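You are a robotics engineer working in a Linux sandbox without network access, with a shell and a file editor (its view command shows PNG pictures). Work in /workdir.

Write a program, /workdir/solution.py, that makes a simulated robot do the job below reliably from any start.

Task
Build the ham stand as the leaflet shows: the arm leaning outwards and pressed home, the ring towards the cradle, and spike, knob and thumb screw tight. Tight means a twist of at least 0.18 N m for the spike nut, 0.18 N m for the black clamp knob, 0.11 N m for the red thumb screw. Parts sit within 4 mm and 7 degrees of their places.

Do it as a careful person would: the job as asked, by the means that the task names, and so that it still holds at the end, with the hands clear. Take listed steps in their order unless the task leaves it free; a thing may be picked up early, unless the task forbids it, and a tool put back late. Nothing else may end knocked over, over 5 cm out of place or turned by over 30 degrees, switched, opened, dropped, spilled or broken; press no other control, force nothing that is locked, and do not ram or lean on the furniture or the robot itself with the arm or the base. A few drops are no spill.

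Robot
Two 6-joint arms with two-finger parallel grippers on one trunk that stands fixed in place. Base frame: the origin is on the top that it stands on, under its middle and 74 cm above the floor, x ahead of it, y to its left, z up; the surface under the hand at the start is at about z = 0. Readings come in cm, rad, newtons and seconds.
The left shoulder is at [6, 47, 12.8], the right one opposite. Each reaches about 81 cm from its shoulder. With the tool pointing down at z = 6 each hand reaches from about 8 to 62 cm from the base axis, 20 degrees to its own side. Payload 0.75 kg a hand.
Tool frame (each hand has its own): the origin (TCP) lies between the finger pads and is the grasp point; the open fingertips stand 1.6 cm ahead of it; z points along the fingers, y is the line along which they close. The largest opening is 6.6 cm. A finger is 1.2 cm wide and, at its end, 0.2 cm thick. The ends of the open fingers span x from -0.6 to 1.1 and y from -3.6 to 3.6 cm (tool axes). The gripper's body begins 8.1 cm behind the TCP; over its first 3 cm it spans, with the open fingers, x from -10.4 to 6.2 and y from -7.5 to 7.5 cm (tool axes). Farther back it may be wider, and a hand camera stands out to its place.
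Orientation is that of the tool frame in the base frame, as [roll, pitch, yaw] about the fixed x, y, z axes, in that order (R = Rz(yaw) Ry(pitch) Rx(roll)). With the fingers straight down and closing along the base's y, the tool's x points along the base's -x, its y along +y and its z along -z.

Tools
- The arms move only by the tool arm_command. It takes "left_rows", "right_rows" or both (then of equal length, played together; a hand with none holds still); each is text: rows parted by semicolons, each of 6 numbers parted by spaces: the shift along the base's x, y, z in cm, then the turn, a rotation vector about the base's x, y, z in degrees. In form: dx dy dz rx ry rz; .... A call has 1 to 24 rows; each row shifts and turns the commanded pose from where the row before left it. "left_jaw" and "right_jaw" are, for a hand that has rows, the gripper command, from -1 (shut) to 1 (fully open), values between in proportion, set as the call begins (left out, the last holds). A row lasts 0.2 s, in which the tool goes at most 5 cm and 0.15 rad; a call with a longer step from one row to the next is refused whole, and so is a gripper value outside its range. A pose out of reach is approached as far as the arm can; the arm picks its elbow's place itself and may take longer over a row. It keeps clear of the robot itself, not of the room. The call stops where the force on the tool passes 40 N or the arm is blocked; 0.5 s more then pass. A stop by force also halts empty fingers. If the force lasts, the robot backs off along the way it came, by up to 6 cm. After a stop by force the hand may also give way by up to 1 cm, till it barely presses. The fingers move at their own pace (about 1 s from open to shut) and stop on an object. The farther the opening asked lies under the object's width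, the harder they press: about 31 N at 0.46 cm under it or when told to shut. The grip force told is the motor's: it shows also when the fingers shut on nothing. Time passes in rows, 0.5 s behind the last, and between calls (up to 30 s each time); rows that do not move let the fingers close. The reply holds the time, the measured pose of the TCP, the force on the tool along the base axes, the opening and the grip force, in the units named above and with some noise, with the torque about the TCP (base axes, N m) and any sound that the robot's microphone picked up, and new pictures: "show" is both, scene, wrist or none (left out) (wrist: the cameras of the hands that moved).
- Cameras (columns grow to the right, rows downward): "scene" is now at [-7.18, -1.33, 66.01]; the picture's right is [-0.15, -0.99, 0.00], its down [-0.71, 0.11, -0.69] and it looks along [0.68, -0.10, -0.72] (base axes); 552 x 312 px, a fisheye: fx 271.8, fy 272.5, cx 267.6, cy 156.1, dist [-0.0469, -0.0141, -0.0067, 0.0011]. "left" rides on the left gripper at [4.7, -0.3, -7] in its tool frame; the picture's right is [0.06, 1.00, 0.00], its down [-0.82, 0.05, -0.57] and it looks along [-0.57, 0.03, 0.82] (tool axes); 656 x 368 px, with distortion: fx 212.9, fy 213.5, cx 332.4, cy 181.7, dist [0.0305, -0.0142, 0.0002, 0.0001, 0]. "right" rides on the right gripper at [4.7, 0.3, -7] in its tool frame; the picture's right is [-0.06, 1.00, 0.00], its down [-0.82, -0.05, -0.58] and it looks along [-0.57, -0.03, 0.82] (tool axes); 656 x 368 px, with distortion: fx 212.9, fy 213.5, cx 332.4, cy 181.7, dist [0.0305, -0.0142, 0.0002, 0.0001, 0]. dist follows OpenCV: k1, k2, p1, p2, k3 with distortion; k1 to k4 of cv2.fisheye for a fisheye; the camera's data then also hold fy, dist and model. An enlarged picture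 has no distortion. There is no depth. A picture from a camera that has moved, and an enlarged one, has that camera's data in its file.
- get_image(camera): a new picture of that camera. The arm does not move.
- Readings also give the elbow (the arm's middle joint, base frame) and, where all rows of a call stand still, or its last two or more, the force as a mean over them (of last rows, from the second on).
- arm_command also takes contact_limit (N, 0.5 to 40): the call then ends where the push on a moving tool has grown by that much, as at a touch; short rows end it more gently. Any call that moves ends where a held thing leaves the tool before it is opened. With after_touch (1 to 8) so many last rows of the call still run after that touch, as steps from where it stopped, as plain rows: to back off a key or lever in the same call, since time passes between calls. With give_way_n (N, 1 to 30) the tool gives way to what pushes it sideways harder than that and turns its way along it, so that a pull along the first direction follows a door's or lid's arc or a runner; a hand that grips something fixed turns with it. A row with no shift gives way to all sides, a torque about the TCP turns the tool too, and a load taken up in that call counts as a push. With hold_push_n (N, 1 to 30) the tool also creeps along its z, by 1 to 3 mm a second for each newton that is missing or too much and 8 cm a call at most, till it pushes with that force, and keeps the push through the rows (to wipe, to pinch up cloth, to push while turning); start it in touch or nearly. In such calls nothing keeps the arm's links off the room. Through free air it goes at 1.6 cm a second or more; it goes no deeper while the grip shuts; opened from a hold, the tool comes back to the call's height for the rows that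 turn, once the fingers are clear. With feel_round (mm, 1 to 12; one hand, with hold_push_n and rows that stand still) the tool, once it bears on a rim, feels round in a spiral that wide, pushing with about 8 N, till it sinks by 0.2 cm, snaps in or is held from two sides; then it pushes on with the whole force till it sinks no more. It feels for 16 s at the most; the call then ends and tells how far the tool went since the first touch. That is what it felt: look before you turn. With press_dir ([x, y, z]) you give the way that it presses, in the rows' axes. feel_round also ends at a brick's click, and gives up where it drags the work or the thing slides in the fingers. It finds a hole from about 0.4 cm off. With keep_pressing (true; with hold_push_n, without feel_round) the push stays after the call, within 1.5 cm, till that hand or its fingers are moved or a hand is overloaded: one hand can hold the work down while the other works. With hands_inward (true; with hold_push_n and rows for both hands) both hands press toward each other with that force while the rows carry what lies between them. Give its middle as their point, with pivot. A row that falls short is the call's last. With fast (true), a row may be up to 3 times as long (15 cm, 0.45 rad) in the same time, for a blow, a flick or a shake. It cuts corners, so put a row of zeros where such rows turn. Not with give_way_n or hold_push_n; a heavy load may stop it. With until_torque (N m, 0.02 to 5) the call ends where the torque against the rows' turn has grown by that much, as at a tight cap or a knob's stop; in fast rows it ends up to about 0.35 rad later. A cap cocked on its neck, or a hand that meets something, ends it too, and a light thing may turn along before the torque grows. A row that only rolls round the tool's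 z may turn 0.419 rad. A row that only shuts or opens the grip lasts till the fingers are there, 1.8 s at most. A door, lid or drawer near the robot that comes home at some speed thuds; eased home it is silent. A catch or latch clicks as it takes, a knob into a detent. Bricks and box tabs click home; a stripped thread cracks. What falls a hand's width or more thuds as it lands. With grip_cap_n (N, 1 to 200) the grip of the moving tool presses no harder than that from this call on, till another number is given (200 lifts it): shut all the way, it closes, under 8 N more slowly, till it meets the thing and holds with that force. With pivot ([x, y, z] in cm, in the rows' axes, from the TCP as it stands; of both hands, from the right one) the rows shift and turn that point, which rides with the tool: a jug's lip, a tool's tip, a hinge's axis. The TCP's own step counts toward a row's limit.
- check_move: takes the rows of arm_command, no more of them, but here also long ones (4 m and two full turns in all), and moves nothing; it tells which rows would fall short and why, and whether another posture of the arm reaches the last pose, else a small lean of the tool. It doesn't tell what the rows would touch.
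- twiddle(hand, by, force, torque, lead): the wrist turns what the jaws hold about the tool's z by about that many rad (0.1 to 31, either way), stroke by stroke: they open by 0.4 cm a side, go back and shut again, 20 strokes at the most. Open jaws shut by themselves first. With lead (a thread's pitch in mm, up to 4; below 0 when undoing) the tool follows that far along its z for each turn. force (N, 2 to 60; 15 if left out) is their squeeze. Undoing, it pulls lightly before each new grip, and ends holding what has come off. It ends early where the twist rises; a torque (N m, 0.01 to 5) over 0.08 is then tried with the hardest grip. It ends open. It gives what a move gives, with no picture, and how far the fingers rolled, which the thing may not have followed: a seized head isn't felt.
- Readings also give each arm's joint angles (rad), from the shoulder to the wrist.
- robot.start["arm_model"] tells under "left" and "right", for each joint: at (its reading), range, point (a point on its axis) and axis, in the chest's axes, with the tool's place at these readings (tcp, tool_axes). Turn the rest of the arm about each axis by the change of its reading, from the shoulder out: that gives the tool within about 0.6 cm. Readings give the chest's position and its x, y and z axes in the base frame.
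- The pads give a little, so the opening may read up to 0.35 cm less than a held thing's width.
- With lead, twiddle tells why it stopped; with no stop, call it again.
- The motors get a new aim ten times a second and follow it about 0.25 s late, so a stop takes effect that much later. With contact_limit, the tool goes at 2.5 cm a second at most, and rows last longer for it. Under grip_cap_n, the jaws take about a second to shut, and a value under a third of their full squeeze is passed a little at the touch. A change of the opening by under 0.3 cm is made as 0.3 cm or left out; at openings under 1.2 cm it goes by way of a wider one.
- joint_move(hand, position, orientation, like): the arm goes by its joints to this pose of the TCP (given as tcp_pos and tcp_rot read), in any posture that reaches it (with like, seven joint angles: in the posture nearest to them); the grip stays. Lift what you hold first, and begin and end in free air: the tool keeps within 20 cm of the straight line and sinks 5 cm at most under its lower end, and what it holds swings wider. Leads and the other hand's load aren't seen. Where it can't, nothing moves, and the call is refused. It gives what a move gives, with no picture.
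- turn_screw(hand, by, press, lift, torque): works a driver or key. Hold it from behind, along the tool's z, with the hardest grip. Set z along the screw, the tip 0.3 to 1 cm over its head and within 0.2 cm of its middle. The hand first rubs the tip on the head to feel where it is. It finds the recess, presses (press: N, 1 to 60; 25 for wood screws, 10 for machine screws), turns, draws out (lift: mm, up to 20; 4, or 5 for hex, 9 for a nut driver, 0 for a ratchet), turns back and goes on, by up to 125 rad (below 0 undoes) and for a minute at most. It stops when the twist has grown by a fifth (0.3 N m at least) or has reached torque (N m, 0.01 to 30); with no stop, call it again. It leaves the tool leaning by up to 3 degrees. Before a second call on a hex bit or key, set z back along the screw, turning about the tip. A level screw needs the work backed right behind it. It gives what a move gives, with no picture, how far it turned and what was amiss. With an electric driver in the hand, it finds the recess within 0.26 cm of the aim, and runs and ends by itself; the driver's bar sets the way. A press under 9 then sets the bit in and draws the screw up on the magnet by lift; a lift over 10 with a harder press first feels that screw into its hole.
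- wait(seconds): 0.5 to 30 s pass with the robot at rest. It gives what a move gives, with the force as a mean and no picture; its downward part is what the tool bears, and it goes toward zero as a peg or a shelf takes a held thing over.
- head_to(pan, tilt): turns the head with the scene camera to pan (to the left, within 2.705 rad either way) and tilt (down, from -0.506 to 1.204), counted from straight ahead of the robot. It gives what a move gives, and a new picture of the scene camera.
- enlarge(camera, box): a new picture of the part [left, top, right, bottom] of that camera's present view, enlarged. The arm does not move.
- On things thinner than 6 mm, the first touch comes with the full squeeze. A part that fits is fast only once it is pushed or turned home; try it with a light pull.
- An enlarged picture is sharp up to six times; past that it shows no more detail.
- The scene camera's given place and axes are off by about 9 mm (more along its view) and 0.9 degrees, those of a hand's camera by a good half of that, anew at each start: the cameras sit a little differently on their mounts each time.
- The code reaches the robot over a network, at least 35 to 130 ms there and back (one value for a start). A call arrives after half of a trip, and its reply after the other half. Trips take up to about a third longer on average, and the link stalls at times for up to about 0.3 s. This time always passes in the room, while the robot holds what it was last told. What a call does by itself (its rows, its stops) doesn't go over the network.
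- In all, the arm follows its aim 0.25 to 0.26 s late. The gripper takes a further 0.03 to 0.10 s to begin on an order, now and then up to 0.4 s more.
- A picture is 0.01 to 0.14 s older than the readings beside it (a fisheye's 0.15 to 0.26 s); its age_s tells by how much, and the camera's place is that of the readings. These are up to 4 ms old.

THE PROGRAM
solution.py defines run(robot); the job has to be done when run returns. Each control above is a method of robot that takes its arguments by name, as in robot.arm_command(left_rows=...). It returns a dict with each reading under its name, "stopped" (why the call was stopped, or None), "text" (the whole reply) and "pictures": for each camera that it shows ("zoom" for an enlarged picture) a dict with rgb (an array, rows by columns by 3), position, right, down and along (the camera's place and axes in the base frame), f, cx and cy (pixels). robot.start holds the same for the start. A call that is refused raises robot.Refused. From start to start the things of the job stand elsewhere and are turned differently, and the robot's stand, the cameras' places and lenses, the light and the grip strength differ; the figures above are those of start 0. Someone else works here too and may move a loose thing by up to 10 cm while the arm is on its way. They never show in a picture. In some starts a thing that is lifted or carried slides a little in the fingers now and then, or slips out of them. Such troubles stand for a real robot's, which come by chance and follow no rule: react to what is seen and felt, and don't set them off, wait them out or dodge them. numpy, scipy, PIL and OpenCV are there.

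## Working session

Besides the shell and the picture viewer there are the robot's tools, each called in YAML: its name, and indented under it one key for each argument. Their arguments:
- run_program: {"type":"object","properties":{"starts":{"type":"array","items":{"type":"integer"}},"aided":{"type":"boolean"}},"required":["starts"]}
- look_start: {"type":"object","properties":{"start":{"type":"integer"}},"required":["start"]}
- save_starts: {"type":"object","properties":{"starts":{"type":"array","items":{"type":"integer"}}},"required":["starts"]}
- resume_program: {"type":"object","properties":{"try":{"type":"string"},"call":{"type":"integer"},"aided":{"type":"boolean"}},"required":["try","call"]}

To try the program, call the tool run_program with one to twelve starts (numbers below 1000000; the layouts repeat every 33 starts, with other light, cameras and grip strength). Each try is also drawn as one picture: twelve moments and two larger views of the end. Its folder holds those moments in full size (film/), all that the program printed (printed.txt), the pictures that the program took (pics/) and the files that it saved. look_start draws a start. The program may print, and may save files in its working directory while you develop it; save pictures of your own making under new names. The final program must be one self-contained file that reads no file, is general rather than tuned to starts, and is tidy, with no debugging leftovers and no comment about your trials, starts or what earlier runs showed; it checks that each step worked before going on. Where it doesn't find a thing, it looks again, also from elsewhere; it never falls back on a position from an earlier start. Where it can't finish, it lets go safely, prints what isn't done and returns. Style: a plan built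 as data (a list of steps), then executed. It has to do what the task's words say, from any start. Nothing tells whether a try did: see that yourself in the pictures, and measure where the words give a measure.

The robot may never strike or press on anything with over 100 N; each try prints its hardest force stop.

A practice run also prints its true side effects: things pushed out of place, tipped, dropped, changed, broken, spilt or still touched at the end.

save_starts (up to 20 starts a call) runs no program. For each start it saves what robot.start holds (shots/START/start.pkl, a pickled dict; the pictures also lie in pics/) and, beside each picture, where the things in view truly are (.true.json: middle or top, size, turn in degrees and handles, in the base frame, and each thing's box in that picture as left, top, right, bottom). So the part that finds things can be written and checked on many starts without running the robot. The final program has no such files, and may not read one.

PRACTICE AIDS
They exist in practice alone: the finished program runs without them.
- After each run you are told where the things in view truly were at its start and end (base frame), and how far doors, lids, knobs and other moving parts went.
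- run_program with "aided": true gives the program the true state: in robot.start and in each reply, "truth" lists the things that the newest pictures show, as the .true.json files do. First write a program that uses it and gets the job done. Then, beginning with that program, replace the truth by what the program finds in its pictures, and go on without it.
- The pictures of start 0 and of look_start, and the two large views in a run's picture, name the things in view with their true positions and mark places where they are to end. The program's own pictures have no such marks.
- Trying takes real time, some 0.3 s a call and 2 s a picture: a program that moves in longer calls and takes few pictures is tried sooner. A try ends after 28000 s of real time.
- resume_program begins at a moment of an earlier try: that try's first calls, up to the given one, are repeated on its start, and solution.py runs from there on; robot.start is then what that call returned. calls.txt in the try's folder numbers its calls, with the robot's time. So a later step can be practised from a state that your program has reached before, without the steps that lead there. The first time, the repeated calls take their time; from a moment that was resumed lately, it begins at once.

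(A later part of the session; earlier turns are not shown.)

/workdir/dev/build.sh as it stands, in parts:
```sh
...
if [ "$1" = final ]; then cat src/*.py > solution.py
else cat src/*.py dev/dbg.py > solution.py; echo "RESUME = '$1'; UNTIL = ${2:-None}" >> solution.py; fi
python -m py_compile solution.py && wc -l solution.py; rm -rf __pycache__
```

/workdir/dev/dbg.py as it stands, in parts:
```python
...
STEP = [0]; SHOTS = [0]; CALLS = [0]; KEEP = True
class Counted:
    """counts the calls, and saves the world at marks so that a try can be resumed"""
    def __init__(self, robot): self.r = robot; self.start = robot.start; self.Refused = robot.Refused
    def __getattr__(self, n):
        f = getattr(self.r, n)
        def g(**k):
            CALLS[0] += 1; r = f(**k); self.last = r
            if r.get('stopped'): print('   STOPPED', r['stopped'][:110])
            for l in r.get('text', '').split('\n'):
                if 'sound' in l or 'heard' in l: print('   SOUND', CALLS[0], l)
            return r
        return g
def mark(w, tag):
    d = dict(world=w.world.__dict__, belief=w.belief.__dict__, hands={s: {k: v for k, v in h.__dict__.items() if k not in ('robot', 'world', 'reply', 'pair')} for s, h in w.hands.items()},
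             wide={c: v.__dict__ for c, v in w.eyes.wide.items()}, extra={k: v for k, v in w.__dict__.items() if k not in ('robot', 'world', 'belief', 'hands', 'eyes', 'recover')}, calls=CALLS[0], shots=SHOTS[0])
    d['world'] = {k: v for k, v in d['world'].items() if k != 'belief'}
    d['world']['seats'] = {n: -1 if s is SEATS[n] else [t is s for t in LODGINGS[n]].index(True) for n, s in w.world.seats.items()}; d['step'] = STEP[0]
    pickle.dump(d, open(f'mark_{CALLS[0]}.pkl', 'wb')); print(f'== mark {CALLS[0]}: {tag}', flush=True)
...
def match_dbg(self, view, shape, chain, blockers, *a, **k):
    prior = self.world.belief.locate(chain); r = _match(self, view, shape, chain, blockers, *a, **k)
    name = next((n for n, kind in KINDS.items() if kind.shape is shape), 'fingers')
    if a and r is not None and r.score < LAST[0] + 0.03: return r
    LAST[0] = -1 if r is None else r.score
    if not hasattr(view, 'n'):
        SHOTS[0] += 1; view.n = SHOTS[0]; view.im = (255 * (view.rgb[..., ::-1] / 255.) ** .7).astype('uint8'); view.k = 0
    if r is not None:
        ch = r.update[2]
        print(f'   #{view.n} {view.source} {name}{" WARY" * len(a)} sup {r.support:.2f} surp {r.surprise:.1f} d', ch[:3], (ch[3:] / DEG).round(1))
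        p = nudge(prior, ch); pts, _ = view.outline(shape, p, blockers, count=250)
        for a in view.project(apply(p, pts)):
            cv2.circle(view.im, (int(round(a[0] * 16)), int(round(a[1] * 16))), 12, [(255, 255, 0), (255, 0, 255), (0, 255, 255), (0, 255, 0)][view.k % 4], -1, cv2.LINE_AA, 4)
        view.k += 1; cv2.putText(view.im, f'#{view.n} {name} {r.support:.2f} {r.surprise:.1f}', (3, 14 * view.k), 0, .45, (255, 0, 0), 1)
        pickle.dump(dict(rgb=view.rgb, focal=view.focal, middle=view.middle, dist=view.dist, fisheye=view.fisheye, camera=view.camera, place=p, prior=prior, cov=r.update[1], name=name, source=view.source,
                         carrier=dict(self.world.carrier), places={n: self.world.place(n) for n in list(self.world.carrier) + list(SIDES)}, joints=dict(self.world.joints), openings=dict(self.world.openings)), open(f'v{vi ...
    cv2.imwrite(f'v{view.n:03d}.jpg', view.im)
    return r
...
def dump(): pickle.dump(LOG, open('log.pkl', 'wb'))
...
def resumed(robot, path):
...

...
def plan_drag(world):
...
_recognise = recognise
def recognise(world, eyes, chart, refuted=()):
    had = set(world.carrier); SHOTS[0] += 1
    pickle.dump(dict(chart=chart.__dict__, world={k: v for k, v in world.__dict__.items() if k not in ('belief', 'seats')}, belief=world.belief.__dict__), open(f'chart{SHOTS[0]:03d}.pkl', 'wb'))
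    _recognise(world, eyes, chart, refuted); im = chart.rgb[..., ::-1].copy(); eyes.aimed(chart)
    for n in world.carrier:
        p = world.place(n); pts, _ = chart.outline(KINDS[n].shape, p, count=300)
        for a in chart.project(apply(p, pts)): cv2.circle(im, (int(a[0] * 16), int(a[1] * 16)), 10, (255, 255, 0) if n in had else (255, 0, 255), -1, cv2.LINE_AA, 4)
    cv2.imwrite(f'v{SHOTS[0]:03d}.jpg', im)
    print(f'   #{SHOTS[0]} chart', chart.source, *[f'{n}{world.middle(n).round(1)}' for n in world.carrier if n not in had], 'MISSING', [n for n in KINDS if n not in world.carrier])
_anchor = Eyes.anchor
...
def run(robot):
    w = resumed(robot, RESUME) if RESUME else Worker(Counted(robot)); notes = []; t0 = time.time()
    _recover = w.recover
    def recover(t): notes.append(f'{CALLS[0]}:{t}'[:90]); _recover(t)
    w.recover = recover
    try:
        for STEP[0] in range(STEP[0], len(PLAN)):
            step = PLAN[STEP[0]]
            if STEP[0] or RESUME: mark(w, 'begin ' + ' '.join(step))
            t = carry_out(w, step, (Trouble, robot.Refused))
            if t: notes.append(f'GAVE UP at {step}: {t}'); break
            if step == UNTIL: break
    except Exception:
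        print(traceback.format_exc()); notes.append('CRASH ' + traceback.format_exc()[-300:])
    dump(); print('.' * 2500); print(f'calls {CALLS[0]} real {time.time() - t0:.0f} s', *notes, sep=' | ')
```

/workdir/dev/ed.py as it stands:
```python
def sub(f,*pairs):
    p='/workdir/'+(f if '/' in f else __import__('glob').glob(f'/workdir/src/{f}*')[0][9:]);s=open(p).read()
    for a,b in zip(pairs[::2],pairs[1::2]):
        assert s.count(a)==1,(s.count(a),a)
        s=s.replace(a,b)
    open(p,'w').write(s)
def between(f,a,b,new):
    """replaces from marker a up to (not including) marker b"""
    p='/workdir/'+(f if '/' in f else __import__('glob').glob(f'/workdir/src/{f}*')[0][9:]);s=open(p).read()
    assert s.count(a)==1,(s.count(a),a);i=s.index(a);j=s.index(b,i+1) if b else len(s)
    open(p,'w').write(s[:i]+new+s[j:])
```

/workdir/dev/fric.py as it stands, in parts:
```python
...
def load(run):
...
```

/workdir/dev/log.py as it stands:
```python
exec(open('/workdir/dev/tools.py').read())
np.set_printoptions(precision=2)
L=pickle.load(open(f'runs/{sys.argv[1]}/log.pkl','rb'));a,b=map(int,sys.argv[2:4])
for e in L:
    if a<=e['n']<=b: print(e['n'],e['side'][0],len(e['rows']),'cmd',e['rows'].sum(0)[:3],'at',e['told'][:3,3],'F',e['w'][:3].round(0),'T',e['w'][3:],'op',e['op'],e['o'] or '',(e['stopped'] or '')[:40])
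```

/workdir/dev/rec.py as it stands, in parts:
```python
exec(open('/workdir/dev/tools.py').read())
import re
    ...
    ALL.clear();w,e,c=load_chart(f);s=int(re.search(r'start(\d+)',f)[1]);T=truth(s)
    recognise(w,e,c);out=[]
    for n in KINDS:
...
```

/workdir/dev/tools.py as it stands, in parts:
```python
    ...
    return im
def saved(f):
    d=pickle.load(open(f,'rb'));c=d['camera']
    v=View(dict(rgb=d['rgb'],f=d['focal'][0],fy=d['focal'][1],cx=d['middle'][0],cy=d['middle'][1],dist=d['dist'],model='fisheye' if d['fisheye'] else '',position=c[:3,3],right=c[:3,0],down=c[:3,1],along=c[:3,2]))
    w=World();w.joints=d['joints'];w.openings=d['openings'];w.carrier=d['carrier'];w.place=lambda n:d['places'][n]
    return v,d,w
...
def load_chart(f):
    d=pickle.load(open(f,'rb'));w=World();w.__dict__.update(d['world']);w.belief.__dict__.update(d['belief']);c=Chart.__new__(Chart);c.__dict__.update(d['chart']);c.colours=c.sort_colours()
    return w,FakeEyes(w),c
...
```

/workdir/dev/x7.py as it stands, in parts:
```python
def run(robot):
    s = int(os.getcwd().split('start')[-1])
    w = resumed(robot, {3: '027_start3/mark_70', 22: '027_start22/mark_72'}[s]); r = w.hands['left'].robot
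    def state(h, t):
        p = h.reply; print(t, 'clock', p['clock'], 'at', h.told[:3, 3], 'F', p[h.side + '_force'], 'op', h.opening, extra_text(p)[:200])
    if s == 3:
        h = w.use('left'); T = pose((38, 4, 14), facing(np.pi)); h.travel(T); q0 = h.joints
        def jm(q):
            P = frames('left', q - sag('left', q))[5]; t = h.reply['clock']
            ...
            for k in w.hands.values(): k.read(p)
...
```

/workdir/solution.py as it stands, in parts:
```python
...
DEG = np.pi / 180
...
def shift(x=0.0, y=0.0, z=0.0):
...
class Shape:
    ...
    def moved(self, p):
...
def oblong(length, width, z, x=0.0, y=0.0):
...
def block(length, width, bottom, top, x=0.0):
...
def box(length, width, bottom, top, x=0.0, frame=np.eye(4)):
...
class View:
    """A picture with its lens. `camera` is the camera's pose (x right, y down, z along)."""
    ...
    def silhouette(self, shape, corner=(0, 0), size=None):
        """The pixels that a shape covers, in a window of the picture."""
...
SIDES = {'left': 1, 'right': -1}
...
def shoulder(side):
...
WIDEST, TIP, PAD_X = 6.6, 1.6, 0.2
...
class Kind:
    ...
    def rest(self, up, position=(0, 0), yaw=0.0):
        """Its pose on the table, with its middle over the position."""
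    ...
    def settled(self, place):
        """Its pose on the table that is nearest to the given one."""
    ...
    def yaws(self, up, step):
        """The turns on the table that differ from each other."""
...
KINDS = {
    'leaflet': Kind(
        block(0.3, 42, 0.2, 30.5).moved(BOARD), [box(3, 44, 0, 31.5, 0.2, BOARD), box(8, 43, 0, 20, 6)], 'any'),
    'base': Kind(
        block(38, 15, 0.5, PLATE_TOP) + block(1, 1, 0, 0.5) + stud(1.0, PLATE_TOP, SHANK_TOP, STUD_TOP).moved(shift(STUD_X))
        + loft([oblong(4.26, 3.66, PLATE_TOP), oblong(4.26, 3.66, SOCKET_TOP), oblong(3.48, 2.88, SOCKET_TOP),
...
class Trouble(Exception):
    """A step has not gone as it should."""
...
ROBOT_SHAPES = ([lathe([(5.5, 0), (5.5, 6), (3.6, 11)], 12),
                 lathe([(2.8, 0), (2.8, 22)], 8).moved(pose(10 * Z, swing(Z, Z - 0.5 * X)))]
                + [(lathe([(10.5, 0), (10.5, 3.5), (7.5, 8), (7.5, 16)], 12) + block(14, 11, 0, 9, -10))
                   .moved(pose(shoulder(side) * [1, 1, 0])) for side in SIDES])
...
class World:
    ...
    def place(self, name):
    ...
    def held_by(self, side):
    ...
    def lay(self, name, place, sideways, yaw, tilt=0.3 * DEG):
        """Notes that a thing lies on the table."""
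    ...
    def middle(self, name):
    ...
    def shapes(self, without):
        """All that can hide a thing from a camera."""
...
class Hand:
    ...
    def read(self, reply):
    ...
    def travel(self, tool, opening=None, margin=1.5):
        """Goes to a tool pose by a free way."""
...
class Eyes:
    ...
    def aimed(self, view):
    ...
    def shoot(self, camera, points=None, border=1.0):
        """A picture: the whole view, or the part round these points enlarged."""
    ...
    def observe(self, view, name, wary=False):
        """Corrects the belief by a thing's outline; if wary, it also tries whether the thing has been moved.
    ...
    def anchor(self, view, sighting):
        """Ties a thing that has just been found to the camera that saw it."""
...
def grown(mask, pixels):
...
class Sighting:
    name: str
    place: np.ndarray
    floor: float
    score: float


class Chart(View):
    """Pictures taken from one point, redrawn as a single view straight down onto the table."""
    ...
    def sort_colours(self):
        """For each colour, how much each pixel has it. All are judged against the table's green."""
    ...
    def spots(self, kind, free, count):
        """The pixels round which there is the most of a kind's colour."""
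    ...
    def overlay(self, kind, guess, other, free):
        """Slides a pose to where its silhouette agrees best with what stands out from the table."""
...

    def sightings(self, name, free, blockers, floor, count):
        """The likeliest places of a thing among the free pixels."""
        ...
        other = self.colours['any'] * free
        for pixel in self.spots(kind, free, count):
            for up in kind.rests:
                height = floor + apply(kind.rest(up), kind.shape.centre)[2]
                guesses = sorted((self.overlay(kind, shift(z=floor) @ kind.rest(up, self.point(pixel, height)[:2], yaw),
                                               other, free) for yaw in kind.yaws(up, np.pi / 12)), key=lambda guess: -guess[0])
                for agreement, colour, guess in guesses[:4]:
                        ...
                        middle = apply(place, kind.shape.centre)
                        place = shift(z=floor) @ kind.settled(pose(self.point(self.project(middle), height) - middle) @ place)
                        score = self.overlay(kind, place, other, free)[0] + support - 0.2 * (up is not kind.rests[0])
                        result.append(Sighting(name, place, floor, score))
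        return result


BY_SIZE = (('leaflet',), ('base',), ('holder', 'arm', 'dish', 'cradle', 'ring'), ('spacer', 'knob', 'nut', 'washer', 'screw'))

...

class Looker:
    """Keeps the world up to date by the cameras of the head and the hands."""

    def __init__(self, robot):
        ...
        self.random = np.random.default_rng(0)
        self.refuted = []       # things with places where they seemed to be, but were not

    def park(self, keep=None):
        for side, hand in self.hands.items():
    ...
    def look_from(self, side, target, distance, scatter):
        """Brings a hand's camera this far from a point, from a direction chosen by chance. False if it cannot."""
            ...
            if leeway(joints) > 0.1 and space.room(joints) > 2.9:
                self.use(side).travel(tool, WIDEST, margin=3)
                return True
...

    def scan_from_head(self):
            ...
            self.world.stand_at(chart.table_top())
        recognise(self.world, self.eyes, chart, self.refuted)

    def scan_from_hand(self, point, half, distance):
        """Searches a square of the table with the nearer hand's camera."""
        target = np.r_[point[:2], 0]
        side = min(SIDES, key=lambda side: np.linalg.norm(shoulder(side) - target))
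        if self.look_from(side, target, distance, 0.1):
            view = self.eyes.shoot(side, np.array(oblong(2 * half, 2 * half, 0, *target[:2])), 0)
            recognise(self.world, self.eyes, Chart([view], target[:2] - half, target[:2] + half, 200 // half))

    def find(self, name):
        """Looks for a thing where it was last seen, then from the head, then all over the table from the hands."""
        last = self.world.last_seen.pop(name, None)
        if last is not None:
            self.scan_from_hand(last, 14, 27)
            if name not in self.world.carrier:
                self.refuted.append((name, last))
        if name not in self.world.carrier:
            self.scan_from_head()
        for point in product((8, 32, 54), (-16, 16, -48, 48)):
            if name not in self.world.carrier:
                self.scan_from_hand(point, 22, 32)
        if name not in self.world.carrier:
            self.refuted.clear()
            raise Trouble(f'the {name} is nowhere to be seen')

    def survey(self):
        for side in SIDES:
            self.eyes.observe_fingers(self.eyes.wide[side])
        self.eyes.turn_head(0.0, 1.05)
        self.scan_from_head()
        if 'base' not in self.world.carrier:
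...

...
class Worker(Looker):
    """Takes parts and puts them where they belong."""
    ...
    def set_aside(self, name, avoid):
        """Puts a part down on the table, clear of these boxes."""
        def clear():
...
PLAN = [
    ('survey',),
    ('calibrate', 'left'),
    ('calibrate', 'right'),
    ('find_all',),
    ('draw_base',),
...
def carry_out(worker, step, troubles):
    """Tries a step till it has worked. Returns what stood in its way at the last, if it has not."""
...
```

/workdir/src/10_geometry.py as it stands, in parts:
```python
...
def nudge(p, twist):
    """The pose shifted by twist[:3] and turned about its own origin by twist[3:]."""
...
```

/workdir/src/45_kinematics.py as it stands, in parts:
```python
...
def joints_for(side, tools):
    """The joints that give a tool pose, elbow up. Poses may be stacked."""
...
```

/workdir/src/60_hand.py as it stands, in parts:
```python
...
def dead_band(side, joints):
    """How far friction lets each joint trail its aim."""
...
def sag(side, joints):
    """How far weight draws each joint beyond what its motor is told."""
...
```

```bash
cd /workdir && python3 - <<'E'
exec(open('/workdir/dev/ed.py').read())
between('70','BY_SIZE = ',None,'''BY_SIZE = (('leaflet',), ('base',), ('holder', 'arm', 'dish', 'cradle', 'ring'), ('spacer', 'knob', 'washer', 'screw'),
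           ('nut',))


def recognise(world, eyes, chart, least, refuted):
    """Lays the things that the world lacks into it, as far as the chart shows them with the least score.

    Returns the sightings that fell short of it."""
    hints = []
    for group in BY_SIZE:
        names = [name for name in group if name not in world.carrier]
        if not names:
            continue
        frame, half, _ = world.table
        top = block(*2 * half[:2] - (1.5 if 'leaflet' in names else 5), -0.1, 0).moved(frame @ shift(z=0.5))
        top = eyes.aimed(chart).silhouette(top) * chart.seen
        blockers = world.shapes(without=None) + ROBOT_SHAPES
        hidden = grown(np.max([chart.silhouette(shape) for shape in blockers], axis=0), int(0.6 * chart.scale))
        free, taken = np.float32(top > hidden), np.zeros_like(top)
        found = [sighting for name in names for sighting in chart.sightings(name, free, blockers)]
        for sighting in sorted(found, key=lambda sighting: -sighting.score):
            mask = chart.silhouette(KINDS[sighting.name].shape.moved(sighting.place))
            doubted = any(name == sighting.name and np.linalg.norm(point - sighting.place[:3, 3]) < 4
                          for name, point in refuted)
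            if sighting.name in world.carrier or sighting.score < 0.85 or (mask & taken).sum() > 0.3 * mask.sum():
                continue
            taken |= mask
            if sighting.score > least + 0.2 * doubted:
                world.lay(sighting.name, sighting.place, 2.0, 3 * DEG)
                eyes.anchor(chart, sighting)
            else:
                hints.append(sighting)
    return hints
''')
sub('70',"    floor: float\n","",
"def sightings(self, name, free, blockers, floor, count):","def sightings(self, name, free, blockers):",
"self.spots(kind, free, count):","self.spots(kind, free, 3 if kind.shape.radius > 12 else 7):",
"height = floor + apply","height = apply",
"""self.overlay(kind, shift(z=floor) @ kind.rest(up, self.point(pixel, height)[:2], yaw),
                                               other, free) for yaw in kind.yaws(up, np.pi / 12)), key=lambda guess: -guess[0])""",
"""self.overlay(kind, kind.rest(up, self.point(pixel, height)[:2], yaw), other, free)
                                  for yaw in kind.yaws(up, np.pi / 12)), key=lambda guess: -guess[0])""",
"place = shift(z=floor) @ kind.settled(","place = kind.settled(","Sighting(name, place, floor, score)","Sighting(name, place, score)")
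sub('80',"""        self.refuted = []       # things with places where they seemed to be, but were not
""","""        self.refuted = []       # things with places where they seemed to be, but were not
        self.least = 1.18       # the score at which a sighting is believed
""","travel(tool, WIDEST, margin=3)","travel(tool, None if self.world.held_by(side) else WIDEST, margin=3)",
"        recognise(self.world, self.eyes, chart, self.refuted)","        return recognise(self.world, self.eyes, chart, self.least, self.refuted)")
between('80','    def scan_from_hand','    def survey','''    def scan_from_hand(self, point, half, distance):
        """Searches a square of the table with the nearer hand's camera."""
        world, target = self.world, np.r_[point[:2], 0]
        side = nearer(target)
        if self.look_from(side, target, distance, 0.1):
            view = self.eyes.shoot(side, np.array(oblong(2 * half, 2 * half, 0, *target[:2])), 0)
            for name, carrier in world.carrier.items():
                if carrier is None and np.abs(world.middle(name) - target).max() < half:
                    self.eyes.observe(view, name, wary=True)
            chart = Chart([self.eyes.aimed(view)], target[:2] - half, target[:2] + half, 200 // half)
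            recognise(world, self.eyes, chart, self.least, self.refuted)

    def find(self, name):
        """Looks for a thing where it was last seen, then from the head, then all over the table from the hands."""
        last, hints = self.world.last_seen.pop(name, None), []
        if last is not None:
            self.scan_from_hand(last, 14, 27)
            self.refuted.append((name, last))
        if name not in self.world.carrier:
            hints = [(hint.place[:3, 3], 12, 22) for hint in self.scan_from_head() if hint.name == name]
        for square in hints[:3] + [(point, 22, 32) for point in product((32, 8, 54), (-16, 16, -48, 48))]:
            if name not in self.world.carrier:
                self.scan_from_hand(*square)
        if name not in self.world.carrier:
            self.refuted.clear()
            self.least = max(0.95, self.least - 0.12)
            raise Trouble(f'the {name} is nowhere to be seen')

''')
sub('80','class Looker:','''def nearer(point):
    return min(SIDES, key=lambda side: np.linalg.norm(shoulder(side) - point))


class Looker:''')
sub('dev/dbg.py',"def recognise(world, eyes, chart, refuted=()):","def recognise(world, eyes, chart, *a):",
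"_recognise(world, eyes, chart, refuted);","hints = _recognise(world, eyes, chart, *a);",
"'MISSING', [n for n in KINDS if n not in world.carrier])","'MISSING', [n for n in KINDS if n not in world.carrier], [(h.name, round(float(h.score), 2)) for h in hints if h.name not in world.carrier]); return hints",
"chart=chart.__dict__,","chart=dict({k: v for k, v in chart.__dict__.items() if k not in ('smooth', 'colours')}, rgb=jpg(chart.rgb), seen=np.packbits(chart.seen)),",
"dict(rgb=view.rgb, focal","dict(rgb=jpg(view.rgb), focal",
"wide={c: v.__dict__ for","wide={c: {k: x for k, x in v.__dict__.items() if k not in ('rgb', 'smooth', 'im')} for",
"class Counted:","def jpg(rgb): return cv2.imencode('.jpg', rgb, [cv2.IMWRITE_JPEG_QUALITY, 95, cv2.IMWRITE_JPEG_SAMPLING_FACTOR, cv2.IMWRITE_JPEG_SAMPLING_FACTOR_444])[1]\nclass Counted:")
sub('dev/tools.py',"View(dict(rgb=d['rgb'],f=d['focal'][0]","View(dict(rgb=unjpg(d['rgb']),f=d['focal'][0]","def saved(f):","def unjpg(a): return cv2.imdecode(a,1) if a.ndim<3 else a\ndef saved(f):",
"c.colours=c.sort_colours()","c.rgb=unjpg(c.rgb);c.smooth=cv2.GaussianBlur(c.rgb.astype(np.float32),(0,0),.8);c.seen=c.seen if c.seen.ndim==2 else np.unpackbits(c.seen)[:c.width*c.height].reshape(c.height,-1)>0;c.colours=c.sort_colours()")
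sub('dev/rec.py',"recognise(w,e,c)","recognise(w,e,c,1.18,())")
s=open('dev/rec.py').read().replace('3.5','5');open('dev/rec.py','w').write(s)
sub('dev/x7.py',"""    w = resumed(robot, {3: '027_start3/mark_70', 22: '027_start22/mark_72'}[s]); r = w.hands['left'].robot
""","""    w = Worker(Counted(robot)); r = w.hands['left'].robot
    for step in PLAN[:4]: carry_out(w, step, (Trouble,))
    drag = plan_drag(w.world)
    for name in drag.in_the_way: w.set_aside(name, [box(44, 21, 0, 3, frame=place) for place in drag.path])
""","dump()","dump(); print('.' * 2500)")
E
cat src/*.py dev/dbg.py dev/x7.py > solution.py; python3 -m py_compile solution.py; python3 dev/rec.py runs/027_start{21,22,0}/chart003.pkl
```

```text
Traceback (most recent call last):
  File "/workdir/dev/rec.py", line 9, in <module>
    ALL.clear();w,e,c=load_chart(f);s=int(re.search(r'start(\d+)',f)[1]);T=truth(s)
                      ~~~~~~~~~~^^^
  File "<string>", line 41, in load_chart
FileNotFoundError: [Errno 2] No such file or directory: 'runs/027_start21/chart003.pkl'
```

run_program:
  starts: [3,22]

```text
start 3: the program ran to its end; ended at 207 s after 124 calls; force stops 3, the hardest at 40 N; side effects: none; picture: runs/029_start3/film.png
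truly, at the start (base frame, cm): slate stand base middle [43.6, -4.3, 3.3], turned 96.0 degrees; steel drip dish middle [46.5, 28.2, 1.0], turned 56.0 degrees; black spacer middle [19.1, 38.2, 1.0], turned 45.0 degrees; steel ham cradle middle [10.9, 13.2, 2.1], turned -113.0 degrees; hoof ring middle [21.2, -23.7, 4.3], turned -132.0 degrees; thick brass washer middle [27.3, -11.4, 0.5], turned 85.0 degrees; spike nut middle [22.4, 18.1, 1.3], turned -10.0 degrees; wooden stand arm middle [46.7, -45.4, 1.7], turned 106.0 degrees; black clamp knob middle [30.6, -4.0, 1.4], turned -171.0 degrees; red thumb screw middle [20.1, -47.2, 0.9], turned -78.0 degrees; small parts holder middle [44.5, -35.0, 1.2], turned -180.0 degrees; leaflet middle [66.5, -1.8, 13.3], turned -92.0 degrees
truly, at the end (base frame, cm): slate stand base middle [39.9, 2.0, 3.3], turned 99.0 degrees; steel drip dish middle [15.4, -2.5, 1.0], turned 101.0 degrees; black spacer middle [19.1, 38.2, 1.0], turned 45.0 degrees; steel ham cradle middle [10.9, 13.2, 2.1], turned -113.0 degrees; hoof ring middle [21.2, -23.7, 4.3], turned -132.0 degrees; thick brass washer middle [27.3, -11.4, 0.5], turned 85.0 degrees; spike nut middle [22.4, 18.1, 1.3], turned -10.0 degrees; wooden stand arm middle [46.7, -45.4, 1.7], turned 106.0 degrees; black clamp knob middle [30.6, -4.0, 1.4], turned -171.0 degrees; red thumb screw middle [20.1, -47.2, 0.9], turned -78.0 degrees; leaflet middle [66.5, -1.8, 13.3], turned -92.0 degrees; small parts holder middle [44.5, -35.0, 1.2], turned -180.0 degrees
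................................................................................................................................................................................................................................................................................................................................................................................................................................................................................................................................................................................................................................................................................................................................................................................................................................................................................................................................................................................................................................................................................................................................................................................................................................................................................................................................................................................................................................................................................................................................................................................................................................................................................................................................................................................................................................................................................................................................................................................................................................................................................................................................................................................................................................................................................................................................................................................................................................................................................................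...................................................................................................

start 22: the program ran to its end; ended at 139 s after 64 calls; force stops 0; side effects: none; picture: runs/029_start22/film.png
truly, at the start (base frame, cm): slate stand base middle [29.7, 4.5, 3.3], turned -33.0 degrees; steel drip dish middle [53.9, 37.8, 1.0], turned -87.0 degrees; black spacer middle [29.7, 47.9, 1.0], turned -129.0 degrees; steel ham cradle middle [20.2, 32.7, 2.1], turned 9.0 degrees; hoof ring middle [17.2, -21.7, 4.3], turned -101.0 degrees; thick brass washer middle [22.1, -40.3, 0.5], turned 84.0 degrees; spike nut middle [41.0, 48.8, 1.3], turned 42.0 degrees; wooden stand arm middle [43.5, -43.3, 1.7], turned -34.0 degrees; black clamp knob middle [29.0, -37.9, 1.4], turned 179.0 degrees; red thumb screw middle [32.4, -21.3, 0.9], turned 148.0 degrees; small parts holder middle [44.5, -25.0, 1.2], turned 180.0 degrees; leaflet middle [61.7, 2.2, 13.3], turned -92.0 degrees
truly, at the end (base frame, cm): slate stand base middle [27.2, 7.2, 3.3], turned -32.0 degrees; steel drip dish middle [53.9, 37.8, 1.0], turned -87.0 degrees; black spacer middle [29.7, 47.9, 1.0], turned -129.0 degrees; steel ham cradle middle [20.2, 32.7, 2.1], turned 9.0 degrees; hoof ring middle [17.2, -21.7, 4.3], turned -101.0 degrees; thick brass washer middle [22.1, -40.3, 0.5], turned 84.0 degrees; spike nut middle [41.0, 48.8, 1.3], turned 42.0 degrees; wooden stand arm middle [43.5, -43.3, 1.7], turned -34.0 degrees; black clamp knob middle [29.0, -37.9, 1.4], turned 179.0 degrees; red thumb screw middle [32.4, -21.3, 0.9], turned 148.0 degrees; leaflet middle [61.7, 2.2, 13.3], turned -92.0 degrees; small parts holder middle [44.5, -25.0,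 1.2], turned 180.0 degrees
....................................................................................................................................................................................................................................................................................................................................................................................................................................................................................................................................................................................................................................................................................................................................................................................................................................................................................................................................................................................................................................................................................................................................................................................................................................................................................................................................................................................................................................................................................................................................................................................................................................................................................................................................................................................................................................................................................................................................................................................................................................................................................................................................................................................................................................................................................................................................................................................................................................................................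...............................................................................................................................
```

```bash
cd /workdir && sed -i "s/print('\.' \* 2500)/print(' ' * 2500)/" dev/dbg.py dev/x7.py; for s in 3 22; do grep -v "^   #\|^\.\.\.\|^==" runs/029_start$s/printed.txt | sed 's/  */ /g' | cut -c1-260; done
```

```text
leaflet 1.24; base 1.82; holder 1.80; cradle 1.66; arm 1.60; ring 1.52; dish 1.47; spacer 1.76; washer 1.64; knob 1.64; screw 1.53; nut 1.28; #3 chart scene leaflet[57.1 2.9 13.2] base[44.1 -2.4 3.3] holder[ 45.6 -33. 1.2] cradle[11. 14.4 2.1] arm[ 48. -43.3 1
drag [ 5.08 -0.5 -7.42] 13.5 [-2.13 23.99 0. 0. -0. -0.01] l(42, 10 t40) ['dish']
dish plan l(42, 29 t 0) l( 9, 26 t 0) 0s
dish plan l(12, -6 t 0) 0s
jm
[[ -0.6 0.6 -1.2 -0.1 -0.1 -0.1 -0.2 -7. 16.7 0.2 -11. 1.4 0.8]
 [ -0.3 1.4 -2.4 0.2 0.3 -0.1 2.2 -1.6 11.1 -2.7 -3.3 3.4 0.9]
 [ -1. 0.5 0.1 -0.1 0.1 -0.1 -0.3 -5.9 10.4 -1.4 -4.6 0.8 0.8]
 [ -0.7 0. -0.7 -0.1 -0.1 -0.1 -0.9 -5.6 12.4 -0.4 -8.9 0.4 0.8]
 [ 0.4 0.7 -2.2 0.4 0.1 -0.1 0.4 5.3 -2.1 2.8 3.7 1.8 0.8]
 [ -1.6 1.2 -1.8 0.1 0.3 -0.2 0.2 -5.7 16.4 -3.3 -5.3 3.4 0.8]
 [ 0.7 0. 0.1 -0. -0.1 -0.2 0.7 1.6 -3.2 0.9 1.2 3.7 0.8]
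 [ -0.9 0.6 -1.6 0.1 0.2 -0.2 0.2 -2.5 10. -2.4 -4.1 3.3 0.9]
 [ -0.9 0.6 1.1 0. 0.1 -0.2 -0.4 -4.7 4.8 -0.7 0.7 2.5 0.8]
 [ 0.6 -0.3 -0. -0.1 0.1 0.2 1. 3.1 -5.3 -1.5 1.9 -3.3 0.9]
 [ -0.8 0.2 -0.2 -0.1 0. 0.1 -0.7 -5.3 10.1 -0.7 -5.8 -2.5 0.9]
 [ -0.9 0.3 -2.1 0.4 0.1 0.1 -2. 2.1 3.1 2.7 1.3 -4.4 0.8]
 [ -1.4 -0.6 0.6 0.1 -0.1 -0.1 -3.5 -0.7 -0.6 2. 2.2 -2.3 0.9]
 [ -1.2 -0.7 0.7 0. 0.1 -0.1 -2. 1.2 -4.5 -1.6 4.5 -1.4 0.8]
 [ -0.6 0.2 -3.4 0.4 0.2 -0.1 -1.2 5. 2.3 1.2 0.7 0.3 0.8]
 [ -1.6 -0.1 -1.8 0.2 0.1 -0.2 -2.7 -1.7 9.3 0.3 -4. 0.7 0.8]]
[-0.68 0.29 -0.92 0.09 0.09 -0.06 -0.57 -1.41 5.67 -0.29 -1.92 0.49 0.83]
[0.68 0.57 1.27 0.17 0.13 0.12 1.4 3.94 7.11 1.81 4.43 2.51 0.05]
rows
[[ -0.7 0.1 0.6 0.1 0.2 -0.1 -0. 1.4 -4.4 -2.5 6.3 0.5 0. ]
 [ 0.6 -0.4 -1. 0.2 -0.4 -0.2 -2.3 1.7 0.1 7.4 -3.8 1.5 0. ]
 [ -1.2 -0.3 -1.6 -0.4 0.1 0.1 -0.2 -10.2 23.9 -5.1 -18.8 -2.1 0. ]
 [ 0.8 2.4 -1.7 0.9 0.5 0.2 3. 11.2 -14.4 2.2 20.6 -1. 0. ]
 [ 1.5 -2.1 2.4 -0.3 -0.3 -0.2 -0.8 7.2 -21.1 1.6 6.3 1.7 0. ]
 [ -0.2 0.4 0.4 -0.3 0.1 -0.2 1.8 -6.9 11.3 -4.4 -8.2 4.6 0. ]
 [ -1. -0.5 1.3 -0. -0.2 0.1 -2.9 -2.9 0.7 2.2 0.1 -4.8 0. ]
 [ 1.5 0.1 3.2 -0.2 0.1 0.2 3.6 2.7 -15.7 -3.4 10.4 -1.5 0. ]
 [ -1.1 1.6 -4.9 0.6 0.1 -0.3 -1.5 -2.1 20.3 4.8 -8.9 3.8 0. ]
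 [ -0.6 -1. 0.9 -0.4 0.1 -0. -0.2 -2.7 2. -5.1 -4.1 0.2 0. ]
 [ 1.2 1.4 -0. 0.1 -0.2 -0. 2.2 -3.8 6.9 3.1 -4. 2.8 0. ]
 [ -1.9 -1. 0.5 -0.1 0.1 -0.1 -3.2 -2.8 3.5 -2.1 -1.8 -2.4 0. ]
 [ 3. 0.2 -1.7 0.1 0.1 0.1 4.7 10.7 -13.6 -0.1 4.5 3.5 0. ]
 [ -1.5 1.3 -3.1 1. 0.5 -0.1 -2.1 9.6 -6.8 3.5 16.2 -1.6 0. ]
 [ -0.3 -2.9 6.7 -0.9 -0.8 -0. -4.1 -8.8 -7. 1. -5.7 -3.5 0. ]
 [ 0.5 0.2 -1.4 0.1 0.1 0.1 1.3 3. -0.7 -0.9 -0.3 0.4 0. ]]
[ 0.03 -0.04 0.03 0.01 -0. -0.01 -0.05 0.46 -0.93 0.14 0.55 0.14 0. ]
[ 1.28 1.32 2.62 0.47 0.31 0.13 2.51 6.49 12.14 3.59 9.59 2.64 0. ]
drag [ 5.02 -0.57 -7.48] 13.5 [-2.12 23.99 0. -0. -0. -0.01] l(42, 10 t40) []
gripped clock 198.5 at [41.98 10.17 3.9 ] F [-1.8, -1.0, 6.2] op 4.19 left joints allow a turn about the tool's z of: [1.396, -4.538]
lifted clock 200.3 at [41.73 10.15 3.93] F [7.0, -9.0, -14.1] op 4.19 left joints allow a turn about the tool's z of: [1.396, -4.538]
 STOPPED stopped in row 4 (left hand): the force on the tool passed its limit at 40 N (the readings are from after the 
dragged clock 201.6 at [40.64 11.28 4.1 ] F [-7.4, 10.2, 1.1] op 4.22 left joints allow a turn about the tool's z of: [1.396, -4.538] | stops so far: 1, the hardest at 40 N | stopped in row 4 (left hand): the force on the tool passed its limit at 40 N (the rea
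 STOPPED stopped in row 6 (left hand): the force on the tool passed its limit at 40 N (the readings are from after the 
dragged clock 203.3 at [39.09 13.14 4.25] F [-10.6, 13.1, 3.9] op 4.29 left joints allow a turn about the tool's z of: [1.571, -4.538] | stops so far: 2, the hardest at 40 N | stopped in row 6 (left hand): the force on the tool passed its limit at 40 N (the re
 STOPPED stopped in row 7 (left hand): the force on the tool passed its limit at 40 N (the readings are from after the 
dragged clock 205.2 at [37.24 16.41 4.5 ] F [-11.2, 13.2, 6.0] op 4.38 left joints allow a turn about the tool's z of: [1.571, -4.538] | stops so far: 3, the hardest at 40 N | stopped in row 7 (left hand): the force on the tool passed its limit at 40 N (the re
open clock 207.0 at [37.23 16.42 4.49] F [0.2, -0.2, 0.5] op 5.76 left joints allow a turn about the tool's z of: [1.571, -4.538] | stops so far: 3, the hardest at 40 N
leaflet 1.92; base 1.80; holder 1.76; arm 1.63; cradle 1.52; dish 1.51; ring 1.48; spacer 1.75; washer 1.73; knob 1.67; screw 1.41; nut 1.26; #3 chart scene leaflet[59.7 1.8 13.2] base[29.5 4. 3.3] holder[ 44.3 -25.4 1.2] arm[ 43.4 -43.6 1.7] cradle[20. 32.3 2
drag [10.75 -6.01 -8.93] 13.5 [-14.39 11.4 0. -0. -0. 0.05] r(41, -3 t15) ['cradle']
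drag [10.75 -6.01 -8.93] 13.5 [-14.39 11.4 0. -0. -0. 0.05] r(41, -3 t15) ['cradle']
gripped clock 129.2 at [40.74 -1.72 5.14] F [-6.2, -8.1, 2.2] op 4.19 right joints allow a turn about the tool's z of: [2.967, -2.967]
lifted clock 131.1 at [40.64 -1.99 5.15] F [-7.2, -9.3, -12.7] op 4.2 right joints allow a turn about the tool's z of: [2.967, -2.967]
dragged clock 133.4 at [40.3 -1.37 5.39] F [-3.7, -24.4, -12.2] op 4.21 right joints allow a turn about the tool's z of: [2.967, -2.967]
 STOPPED stopped in row 8 (right hand): the arm was blocked; the commanded pose is now the measured one
dragged clock 135.9 at [38.44 1.45 6.09] F [-9.0, -12.3, -4.4] op 4.2 right joints allow a turn about the tool's z of: [2.967, -3.142] | stops so far: 1 | stopped in row 8 (right hand): the arm was blocked; the commanded pose is now the measured one
 STOPPED stopped in row 6 (right hand): the held thing left the tool; the commanded pose is now the measured one
dragged clock 137.8 at [37.16 2.86 7.27] F [2.9, 5.4, 2.8] op 0.0 right joints allow a turn about the tool's z of: [2.793, -3.142] | stops so far: 1 | stopped in row 6 (right hand): the held thing left the tool; the commanded pose is now the measured one
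open clock 139.4 at [37.22 2.82 7.22] F [3.2, 4.5, 2.5] op 5.73 right joints allow a turn about the tool's z of: [2.793, -3.142] | stops so far: 1
```

```bash
cd /workdir && cat > dev/t13.py <<'E'
exec(open('/workdir/dev/tools.py').read())
import re
np.set_printoptions(precision=1)
t=open('runs/029_start3/printed.txt').read()
rng=np.random.default_rng(1)
L=pickle.load(open('runs/029_start3/log.pkl','rb'))
P0=[e for a,e in zip(L[1:],L) if a['n']-e['n']>14][-1]['told'];q=joints_for('left',P0);print(q*1000,dead_band('left',q)*1000,sag('left',q)*1000)
for m in('jm\n','rows\n'):
    E=np.array(re.findall(r'-?\d+\.\d*',t.split(m)[1].split(']]')[0]),float).reshape(16,-1)
    for e in E:
        g=joints_for('left',nudge(P0,np.r_[rng.normal(0,.25,3),0,0,0]));d=(g-q)*1000
        if m[0]=='j': print(' | '.join('%6.1f %5.1f'%p for p in zip(d,e[6:12])))
        q=g+e[6:12]/1000
E
python3 dev/t13.py
```

```text
[-922.3  908.1  583.6  -53.4 1674.4 -906. ] [ 1.6 15.3  7.8  3.4  3.6  1.7] [ 0.  22.6  4.5  0.4 -0.1 -0. ]
   3.6  -0.2 |   -6.2  -7.0 |    8.3  16.7 |    0.1   0.2 |   -2.0 -11.0 |    3.7   1.4
  -5.7   2.2 |   -8.1  -1.6 |    9.5  11.1 |   -0.3  -2.7 |   -0.4  -3.3 |   -6.7   3.4
  -0.3  -0.3 |   11.8  -5.9 |  -28.7  10.4 |    2.7  -1.4 |   10.8  -4.6 |   -1.9   0.8
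   1.8  -0.9 |   20.0  -5.6 |  -37.3  12.4 |    1.4  -0.4 |   17.5  -8.9 |    0.0   0.4
  -3.4   0.4 |   -2.5   5.3 |   10.8  -2.1 |    0.4   2.8 |   -6.4   3.7 |   -3.9   1.8
   5.1   0.2 |    4.4  -5.7 |  -17.0  16.4 |   -2.7  -3.3 |    6.0  -5.3 |    3.2   3.4
  -6.1   0.7 |   -2.8   1.6 |   -3.6  -3.2 |    3.2   0.9 |    0.7   1.2 |   -9.1   3.7
   5.5   0.2 |  -14.0  -2.5 |   17.2  10.0 |   -0.7  -2.4 |   -2.4  -4.1 |    2.6   3.3
 -18.1  -0.4 |   17.0  -4.7 |  -26.3   4.8 |    2.0  -0.7 |    4.9   0.7 |  -21.3   2.5
  14.7   1.0 |    0.5   3.1 |   -0.5  -5.3 |    1.0  -1.5 |   -0.1   1.9 |   11.8  -3.3
   4.6  -0.7 |   35.8  -5.3 |  -60.4  10.1 |    1.5  -0.7 |   25.1  -5.8 |    7.5  -2.5
   5.4  -2.0 |  -15.8   2.1 |   19.6   3.1 |    0.9   2.7 |   -2.6   1.3 |    7.6  -4.4
 -13.8  -3.5 |    1.5  -0.7 |   -5.5  -0.6 |   -3.1   2.0 |   -3.3   2.2 |  -11.3  -2.3
   7.0  -2.0 |    0.1   1.2 |    8.8  -4.5 |   -1.9  -1.6 |   -9.6   4.5 |    6.2  -1.4
   2.1  -1.2 |   -5.5   5.0 |    7.5   2.3 |    1.6   1.2 |   -3.1   0.7 |    1.4   0.3
   4.5  -2.7 |  -15.7  -1.7 |   20.4   9.3 |   -1.0   0.3 |  -12.6  -4.0 |    3.7   0.7
```

```bash
cd /workdir && python3 dev/log.py 027_start3 424 457 | cut -c1-125 | awk 'NR<14 || NR>24'; grep -h -B1 "stroke.*True\|twists" runs/027_start{2,9,32,16,17,12,10}/printed.txt | grep "twists\|True" | sed 's/  */ /g' | cut -c1-150; grep -h SOUND runs/027*/printed.txt | awk '{print $3,$4,$5,$6}' | sort | uniq -c; python3 -c "
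import pickle;print([k for k in pickle.load(open('shots/0/start.pkl','rb'))])"
```

```text
424 l 1 cmd [0. 0. 0.] at [37.91  3.68  7.61] F [-0.  0.  3.] T [-0.06  0.05  0.  ] op 3.39 {'grip_cap_n': 200} 
425 l 2 cmd [-0.28 -0.01  0.95] at [37.52  3.86  7.36] F [ 11. -16.   0.] T [0.22 0.2  0.  ] op 3.39 {'fast': True} 
426 l 16 cmd [ 0.66 -0.    0.4 ] at [38.07  3.74  7.46] F [ 13. -16.   0.] T [ 0.15  0.21 -0.04] op 3.39 {'fast': True} 
427 l 3 cmd [-0.16 -0.01  0.28] at [38.16  4.02  7.84] F [ 1. -1. -3.] T [-0.18 -0.02  0.03] op 3.39 {'fast': True} 
429 l 1 cmd [-0.07 -0.18 -0.02] at [37.92  3.71  7.77] F [ 12. -17.  -0.] T [ 0.34  0.14 -0.01] op 3.39  
430 l 1 cmd [0. 0. 0.] at [37.91  3.71  7.69] F [ 12. -17.  -0.] T [0.26 0.04 0.03] op 2.5 {'grip_cap_n': 12} 
431 l 24 cmd [-0.09 -0.15 -0.02] at [36.45  3.25  7.69] F [-1.  1.  0.] T [-0.1  -0.1   0.06] op 1.57 {'until_torque': 0.1} s
432 l 1 cmd [0. 0. 0.] at [36.14  3.07  7.68] F [ 5. -8.  4.] T [ 0.26  0.22 -0.06] op 0.0 {'grip_cap_n': 200} 
433 l 1 cmd [0. 0. 0.] at [36.12  3.03  7.66] F [  7. -12.   7.] T [0.4  0.08 0.01] op 0.0  
434 l 1 cmd [0. 0. 0.] at [36.11  3.02  7.66] F [-3.  2.  1.] T [-0.15  0.    0.07] op 0.0  
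435 l 1 cmd [0. 0. 0.] at [36.1   3.02  7.66] F [-2. -2.  1.] T [-0.24 -0.13  0.09] op 0.0  
436 l 1 cmd [0. 0. 0.] at [36.07  3.03  7.66] F [-7.  9. -1.] T [-0.23 -0.28  0.08] op 0.0  
437 l 1 cmd [0. 0. 0.] at [36.06  3.02  7.67] F [ 4. -8.  5.] T [0.06 0.08 0.08] op 0.0  
449 l 1 cmd [0. 0. 0.] at [35.95  3.04  8.02] F [-10.  11.   1.] T [-0.3  -0.39  0.17] op 0.0  
450 l 1 cmd [0. 0. 0.] at [35.97  3.02  8.08] F [-4.  2.  4.] T [-0.04 -0.21  0.14] op 0.0  
451 l 1 cmd [0. 0. 0.] at [35.96  3.04  8.08] F [-13.  14.   0.] T [-0.3  -0.39  0.21] op 0.0  
452 l 1 cmd [0. 0. 0.] at [35.94  3.07  8.08] F [-13.  16.   0.] T [-0.33 -0.36  0.2 ] op 0.0  
453 l 1 cmd [0. 0. 0.] at [35.91  3.11  8.1 ] F [-6.  6.  9.] T [ 0.09 -0.24  0.3 ] op 0.0  
454 l 1 cmd [0. 0. 0.] at [35.91  3.11  8.09] F [-4.  3.  9.] T [-0.45 -0.63  0.46] op 0.0  
455 l 1 cmd [0. 0. 0.] at [36.23  2.97  8.32] F [ 3. -4.  8.] T [0.43 0.15 0.05] op 3.42 {'grip_cap_n': 200} 
456 l 3 cmd [0.04 0.02 4.  ] at [36.68  3.18 12.06] F [-11.  14.  -4.] T [-0.25 -0.24  0.01] op 3.39  
 twists [0. 0.17 0.15 0.16 0.17 0.18 0.17 0.25 0.26 0.27 0.22 0.3 0.32]
 stroke 3.29 h 0.19 T 0.32 op 2.48 2.45 True
 twists [0. 0.22 0.31 0.3 0.35]
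 stroke 1.18 h 0.01 T 0.35 op 3.29 3.25 True
 twists [0. 0.13 0.21 0.22]
 stroke 0.93 h 0.10 T 0.22 op 3.33 3.29 True
 twists [0. 0.1 0.09 0.07 0.07 0.09 0.06 0.12]
 twists [ 0. 0. 0.02 0.03 0.06 0.05 0.03 0.13 -0.01 0.15 0.16 0.15 0.2 0.2 0.23 0.16 0.21 0.17 0.36 0.18 0.32 0.39]
 stroke 2.07 h 0.11 T 0.39 op 2.5 0.0 True
 twists [0. 0.11 0.15 0.2 0.24 0.25 0.31 0.3 0.32]
 stroke 1.00 h 0.02 T 0.32 op 3.31 3.28 True
 twists [0. 0.06 0.23 0.27]
 stroke 0.48 h 0.06 T 0.27 op 3.35 3.28 True
 twists [0. 0.04 0.07 0.08 0.07 0.06 0.11 0.02 0.23 0.19 0.07 0.21 0.17 0.07 0.2 0.15 0.08 0.19 0.19 0.04 0.14 0.09 0.19 0.1 ]
 twists [0. 0.21 0.36 0.38]
 stroke 1.81 h 0.09 T 0.38 op 2.48 2.46 True
 twists [0. 0.08 0.05 0.11 0.07 0.07 0.04 0.11 0.08 0.12 0.08 0.11 0.08 0.11 0.09 0.12 0.08 0.07 0.07 0.11 0.1 0.08 0.11 0.08]
 twists [0. 0.19 0.16 0.25 0.27 0.2 0.29 0.29 0.34]
 stroke 1.28 h -0.07 T 0.34 op 3.32 3.24 True
 twists [0. 0.15 0.18 0.22 0.22]
 stroke 1.02 h 0.06 T 0.22 op 3.32 3.29 True
 twists [ 0. 0.01 0.04 0. 0.04 0.03 -0.03 0.03 0.01]
 twists [0. 0.26 0.25 0.3 0.38]
 stroke 0.37 h 0.02 T 0.38 op 2.54 2.46 True
 twists [ 0. 0.03 0.08 0.06 0.06 0.03 0.03 0.05 -0.01 0.03 0. 0.06 0.07 0.02 0.06 0.07 0.07 0.04 0.09 0.09 0.07 0.08 0.05 0.02]
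 twists [0. 0.07 0.03 0.04 0.06 0.1 0.08 0.06 0.04 0.06 0.07 0.08 0.06 0.07 0.05 0.05 0.06 0.06 0.05 0.09 0.07 0.05 0.07 0.04]
 twists [0. 0.15 0.27 0.3 0.3 0.35]
 stroke 0.59 h -0.03 T 0.35 op 3.32 3.24 True
 twists [0. 0.25 0.27 0.28 0.27 0.3 0.33]
 stroke 5.85 h 0.14 T 0.33 op 2.49 2.21 True
 twists [ 0. 0.04 0.11 0.15 0.14 0.15 0.12 0.15 0.14 0.21 0.24 0.01 -0. -0.01 -0.02 0.05 0.02 0.02 0. 0.01 0.02 0.04 0.02 -0.01]
 twists [ 0. 0.14 0.21 -0.01 -0.02 0.09 0.01 0.04 0.03 0.08 -0.01 0.01 0.01 0.03 -0.03 0.05 0.01 -0.03 0.06 0.09 0.1 0.04 0.1 0.1 ]
 twists [0. 0.21 0.39 0.41]
 stroke 0.25 h 0.02 T 0.41 op 2.53 2.44 True
 twists [0. 0.21 0.25 0.23 0.27 0.32 0.27 0.31 0.34]
 stroke 5.56 h 0.17 T 0.34 op 2.48 2.22 True
      2 heard: pop  
      8 heard: snap  
      1 heard: thud  
['stopped', 'text', 'clock', 'left_tcp_pos', 'left_tcp_rot', 'left_force', 'left_ft_torque', 'left_opening', 'left_gripper_force', 'left_joint angles', 'left_elbow', 'right_tcp_pos', 'right_tcp_rot', 'right_force', 'right_ft_torque', 'right_opening', 'right_gripper_force', 'right_joint angles', 'right_elbow', 'chest position', 'chest axes', 'head pan, tilt', 'pictures', 'arm_model']
```

```bash
cd /workdir
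grep -h -B1 WARY runs/027_start{2,3,9,32,12,16,17,6}/printed.txt | grep -v "^--" | sed 's/  */ /g; s/\[ /[/g' | awk '/WARY/{print prev" -> "$6,$8,$10,$11,$12,$13,$14,$15} {prev=$1" "$3" "$5" "$7}' | awk '$3>0.44 && $6-$3>0.05' | head -40; grep -n "heard" -r dev/*.py | head -3 | cut -c1-200
```

```text
#95 screw 0.75 1.7 -> 0.80 1.2 [-0.15 0.15 -0.27] [1.2 3.4 1.
#37 base 0.76 1.6 -> 0.82 0.7 [-0.18 -0.03 -0.07] [-0. -0.2 -0.2]
#117 screw 0.56 1.0 -> 0.62 1.1 [0.05 -0.01 -0.53] [-3.3 12.6 -0.4]
#11 base 0.74 2.1 -> 0.82 0.7 [0.01 0.32 0.03] [0.4 0.4 -0.3]
#18 base 0.85 0.8 -> 0.90 0.1 [0.04 0.04 -0.01] [0. 0. 0.1]
#104 screw 0.75 4.0 -> 0.84 1.6 [-0.13 -0.19 -0.15] [-7.2 -0.2 -1.3]
#107 screw 0.75 0.8 -> 0.80 1.6 [-0.05 0.15 -0.51] [0.3 -1.7 -1.1]
#11 base 0.73 1.3 -> 0.81 1.1 [-0.18 0.1 -0.18] [-0.2 0.6 0.5]
#50 arm 0.74 4.0 -> 0.84 1.1 [-0.43 -0.41 -0.13] [-0.2 -0.2 1.9]
#108 screw 0.55 2.6 -> 0.71 1.1 [0.15 0.6 0.05] [11.8 -3.3 0.9]
#111 screw 0.67 2.2 -> 0.73 2.1 [-0.23 0.15 0.04] [7.7 7.4 0.3]
#112 screw 0.72 1.7 -> 0.78 1.6 [0.19 -0.29 -0.14] [-5.1 -3.9 -1.5]
#113 screw 0.66 3.0 -> 0.76 2.2 [0.29 -0.33 -0.09] [-5. -5.3 2.2]
#120 screw 0.75 1.7 -> 0.81 1.3 [-0.13 0.07 -0.47] [-2.2 1.9 1.5]
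#97 knob 0.63 1.2 -> 0.70 2.0 [-0.32 0.03 -0.02] [1.4 8. -1.3]
#105 knob 0.49 1.3 -> 0.55 1.9 [-0.12 0.25 -0.02] [9.3 6.1 1.1]
dev/dbg.py:17:                if 'sound' in l or 'heard' in l: print('   SOUND', CALLS[0], l)
```

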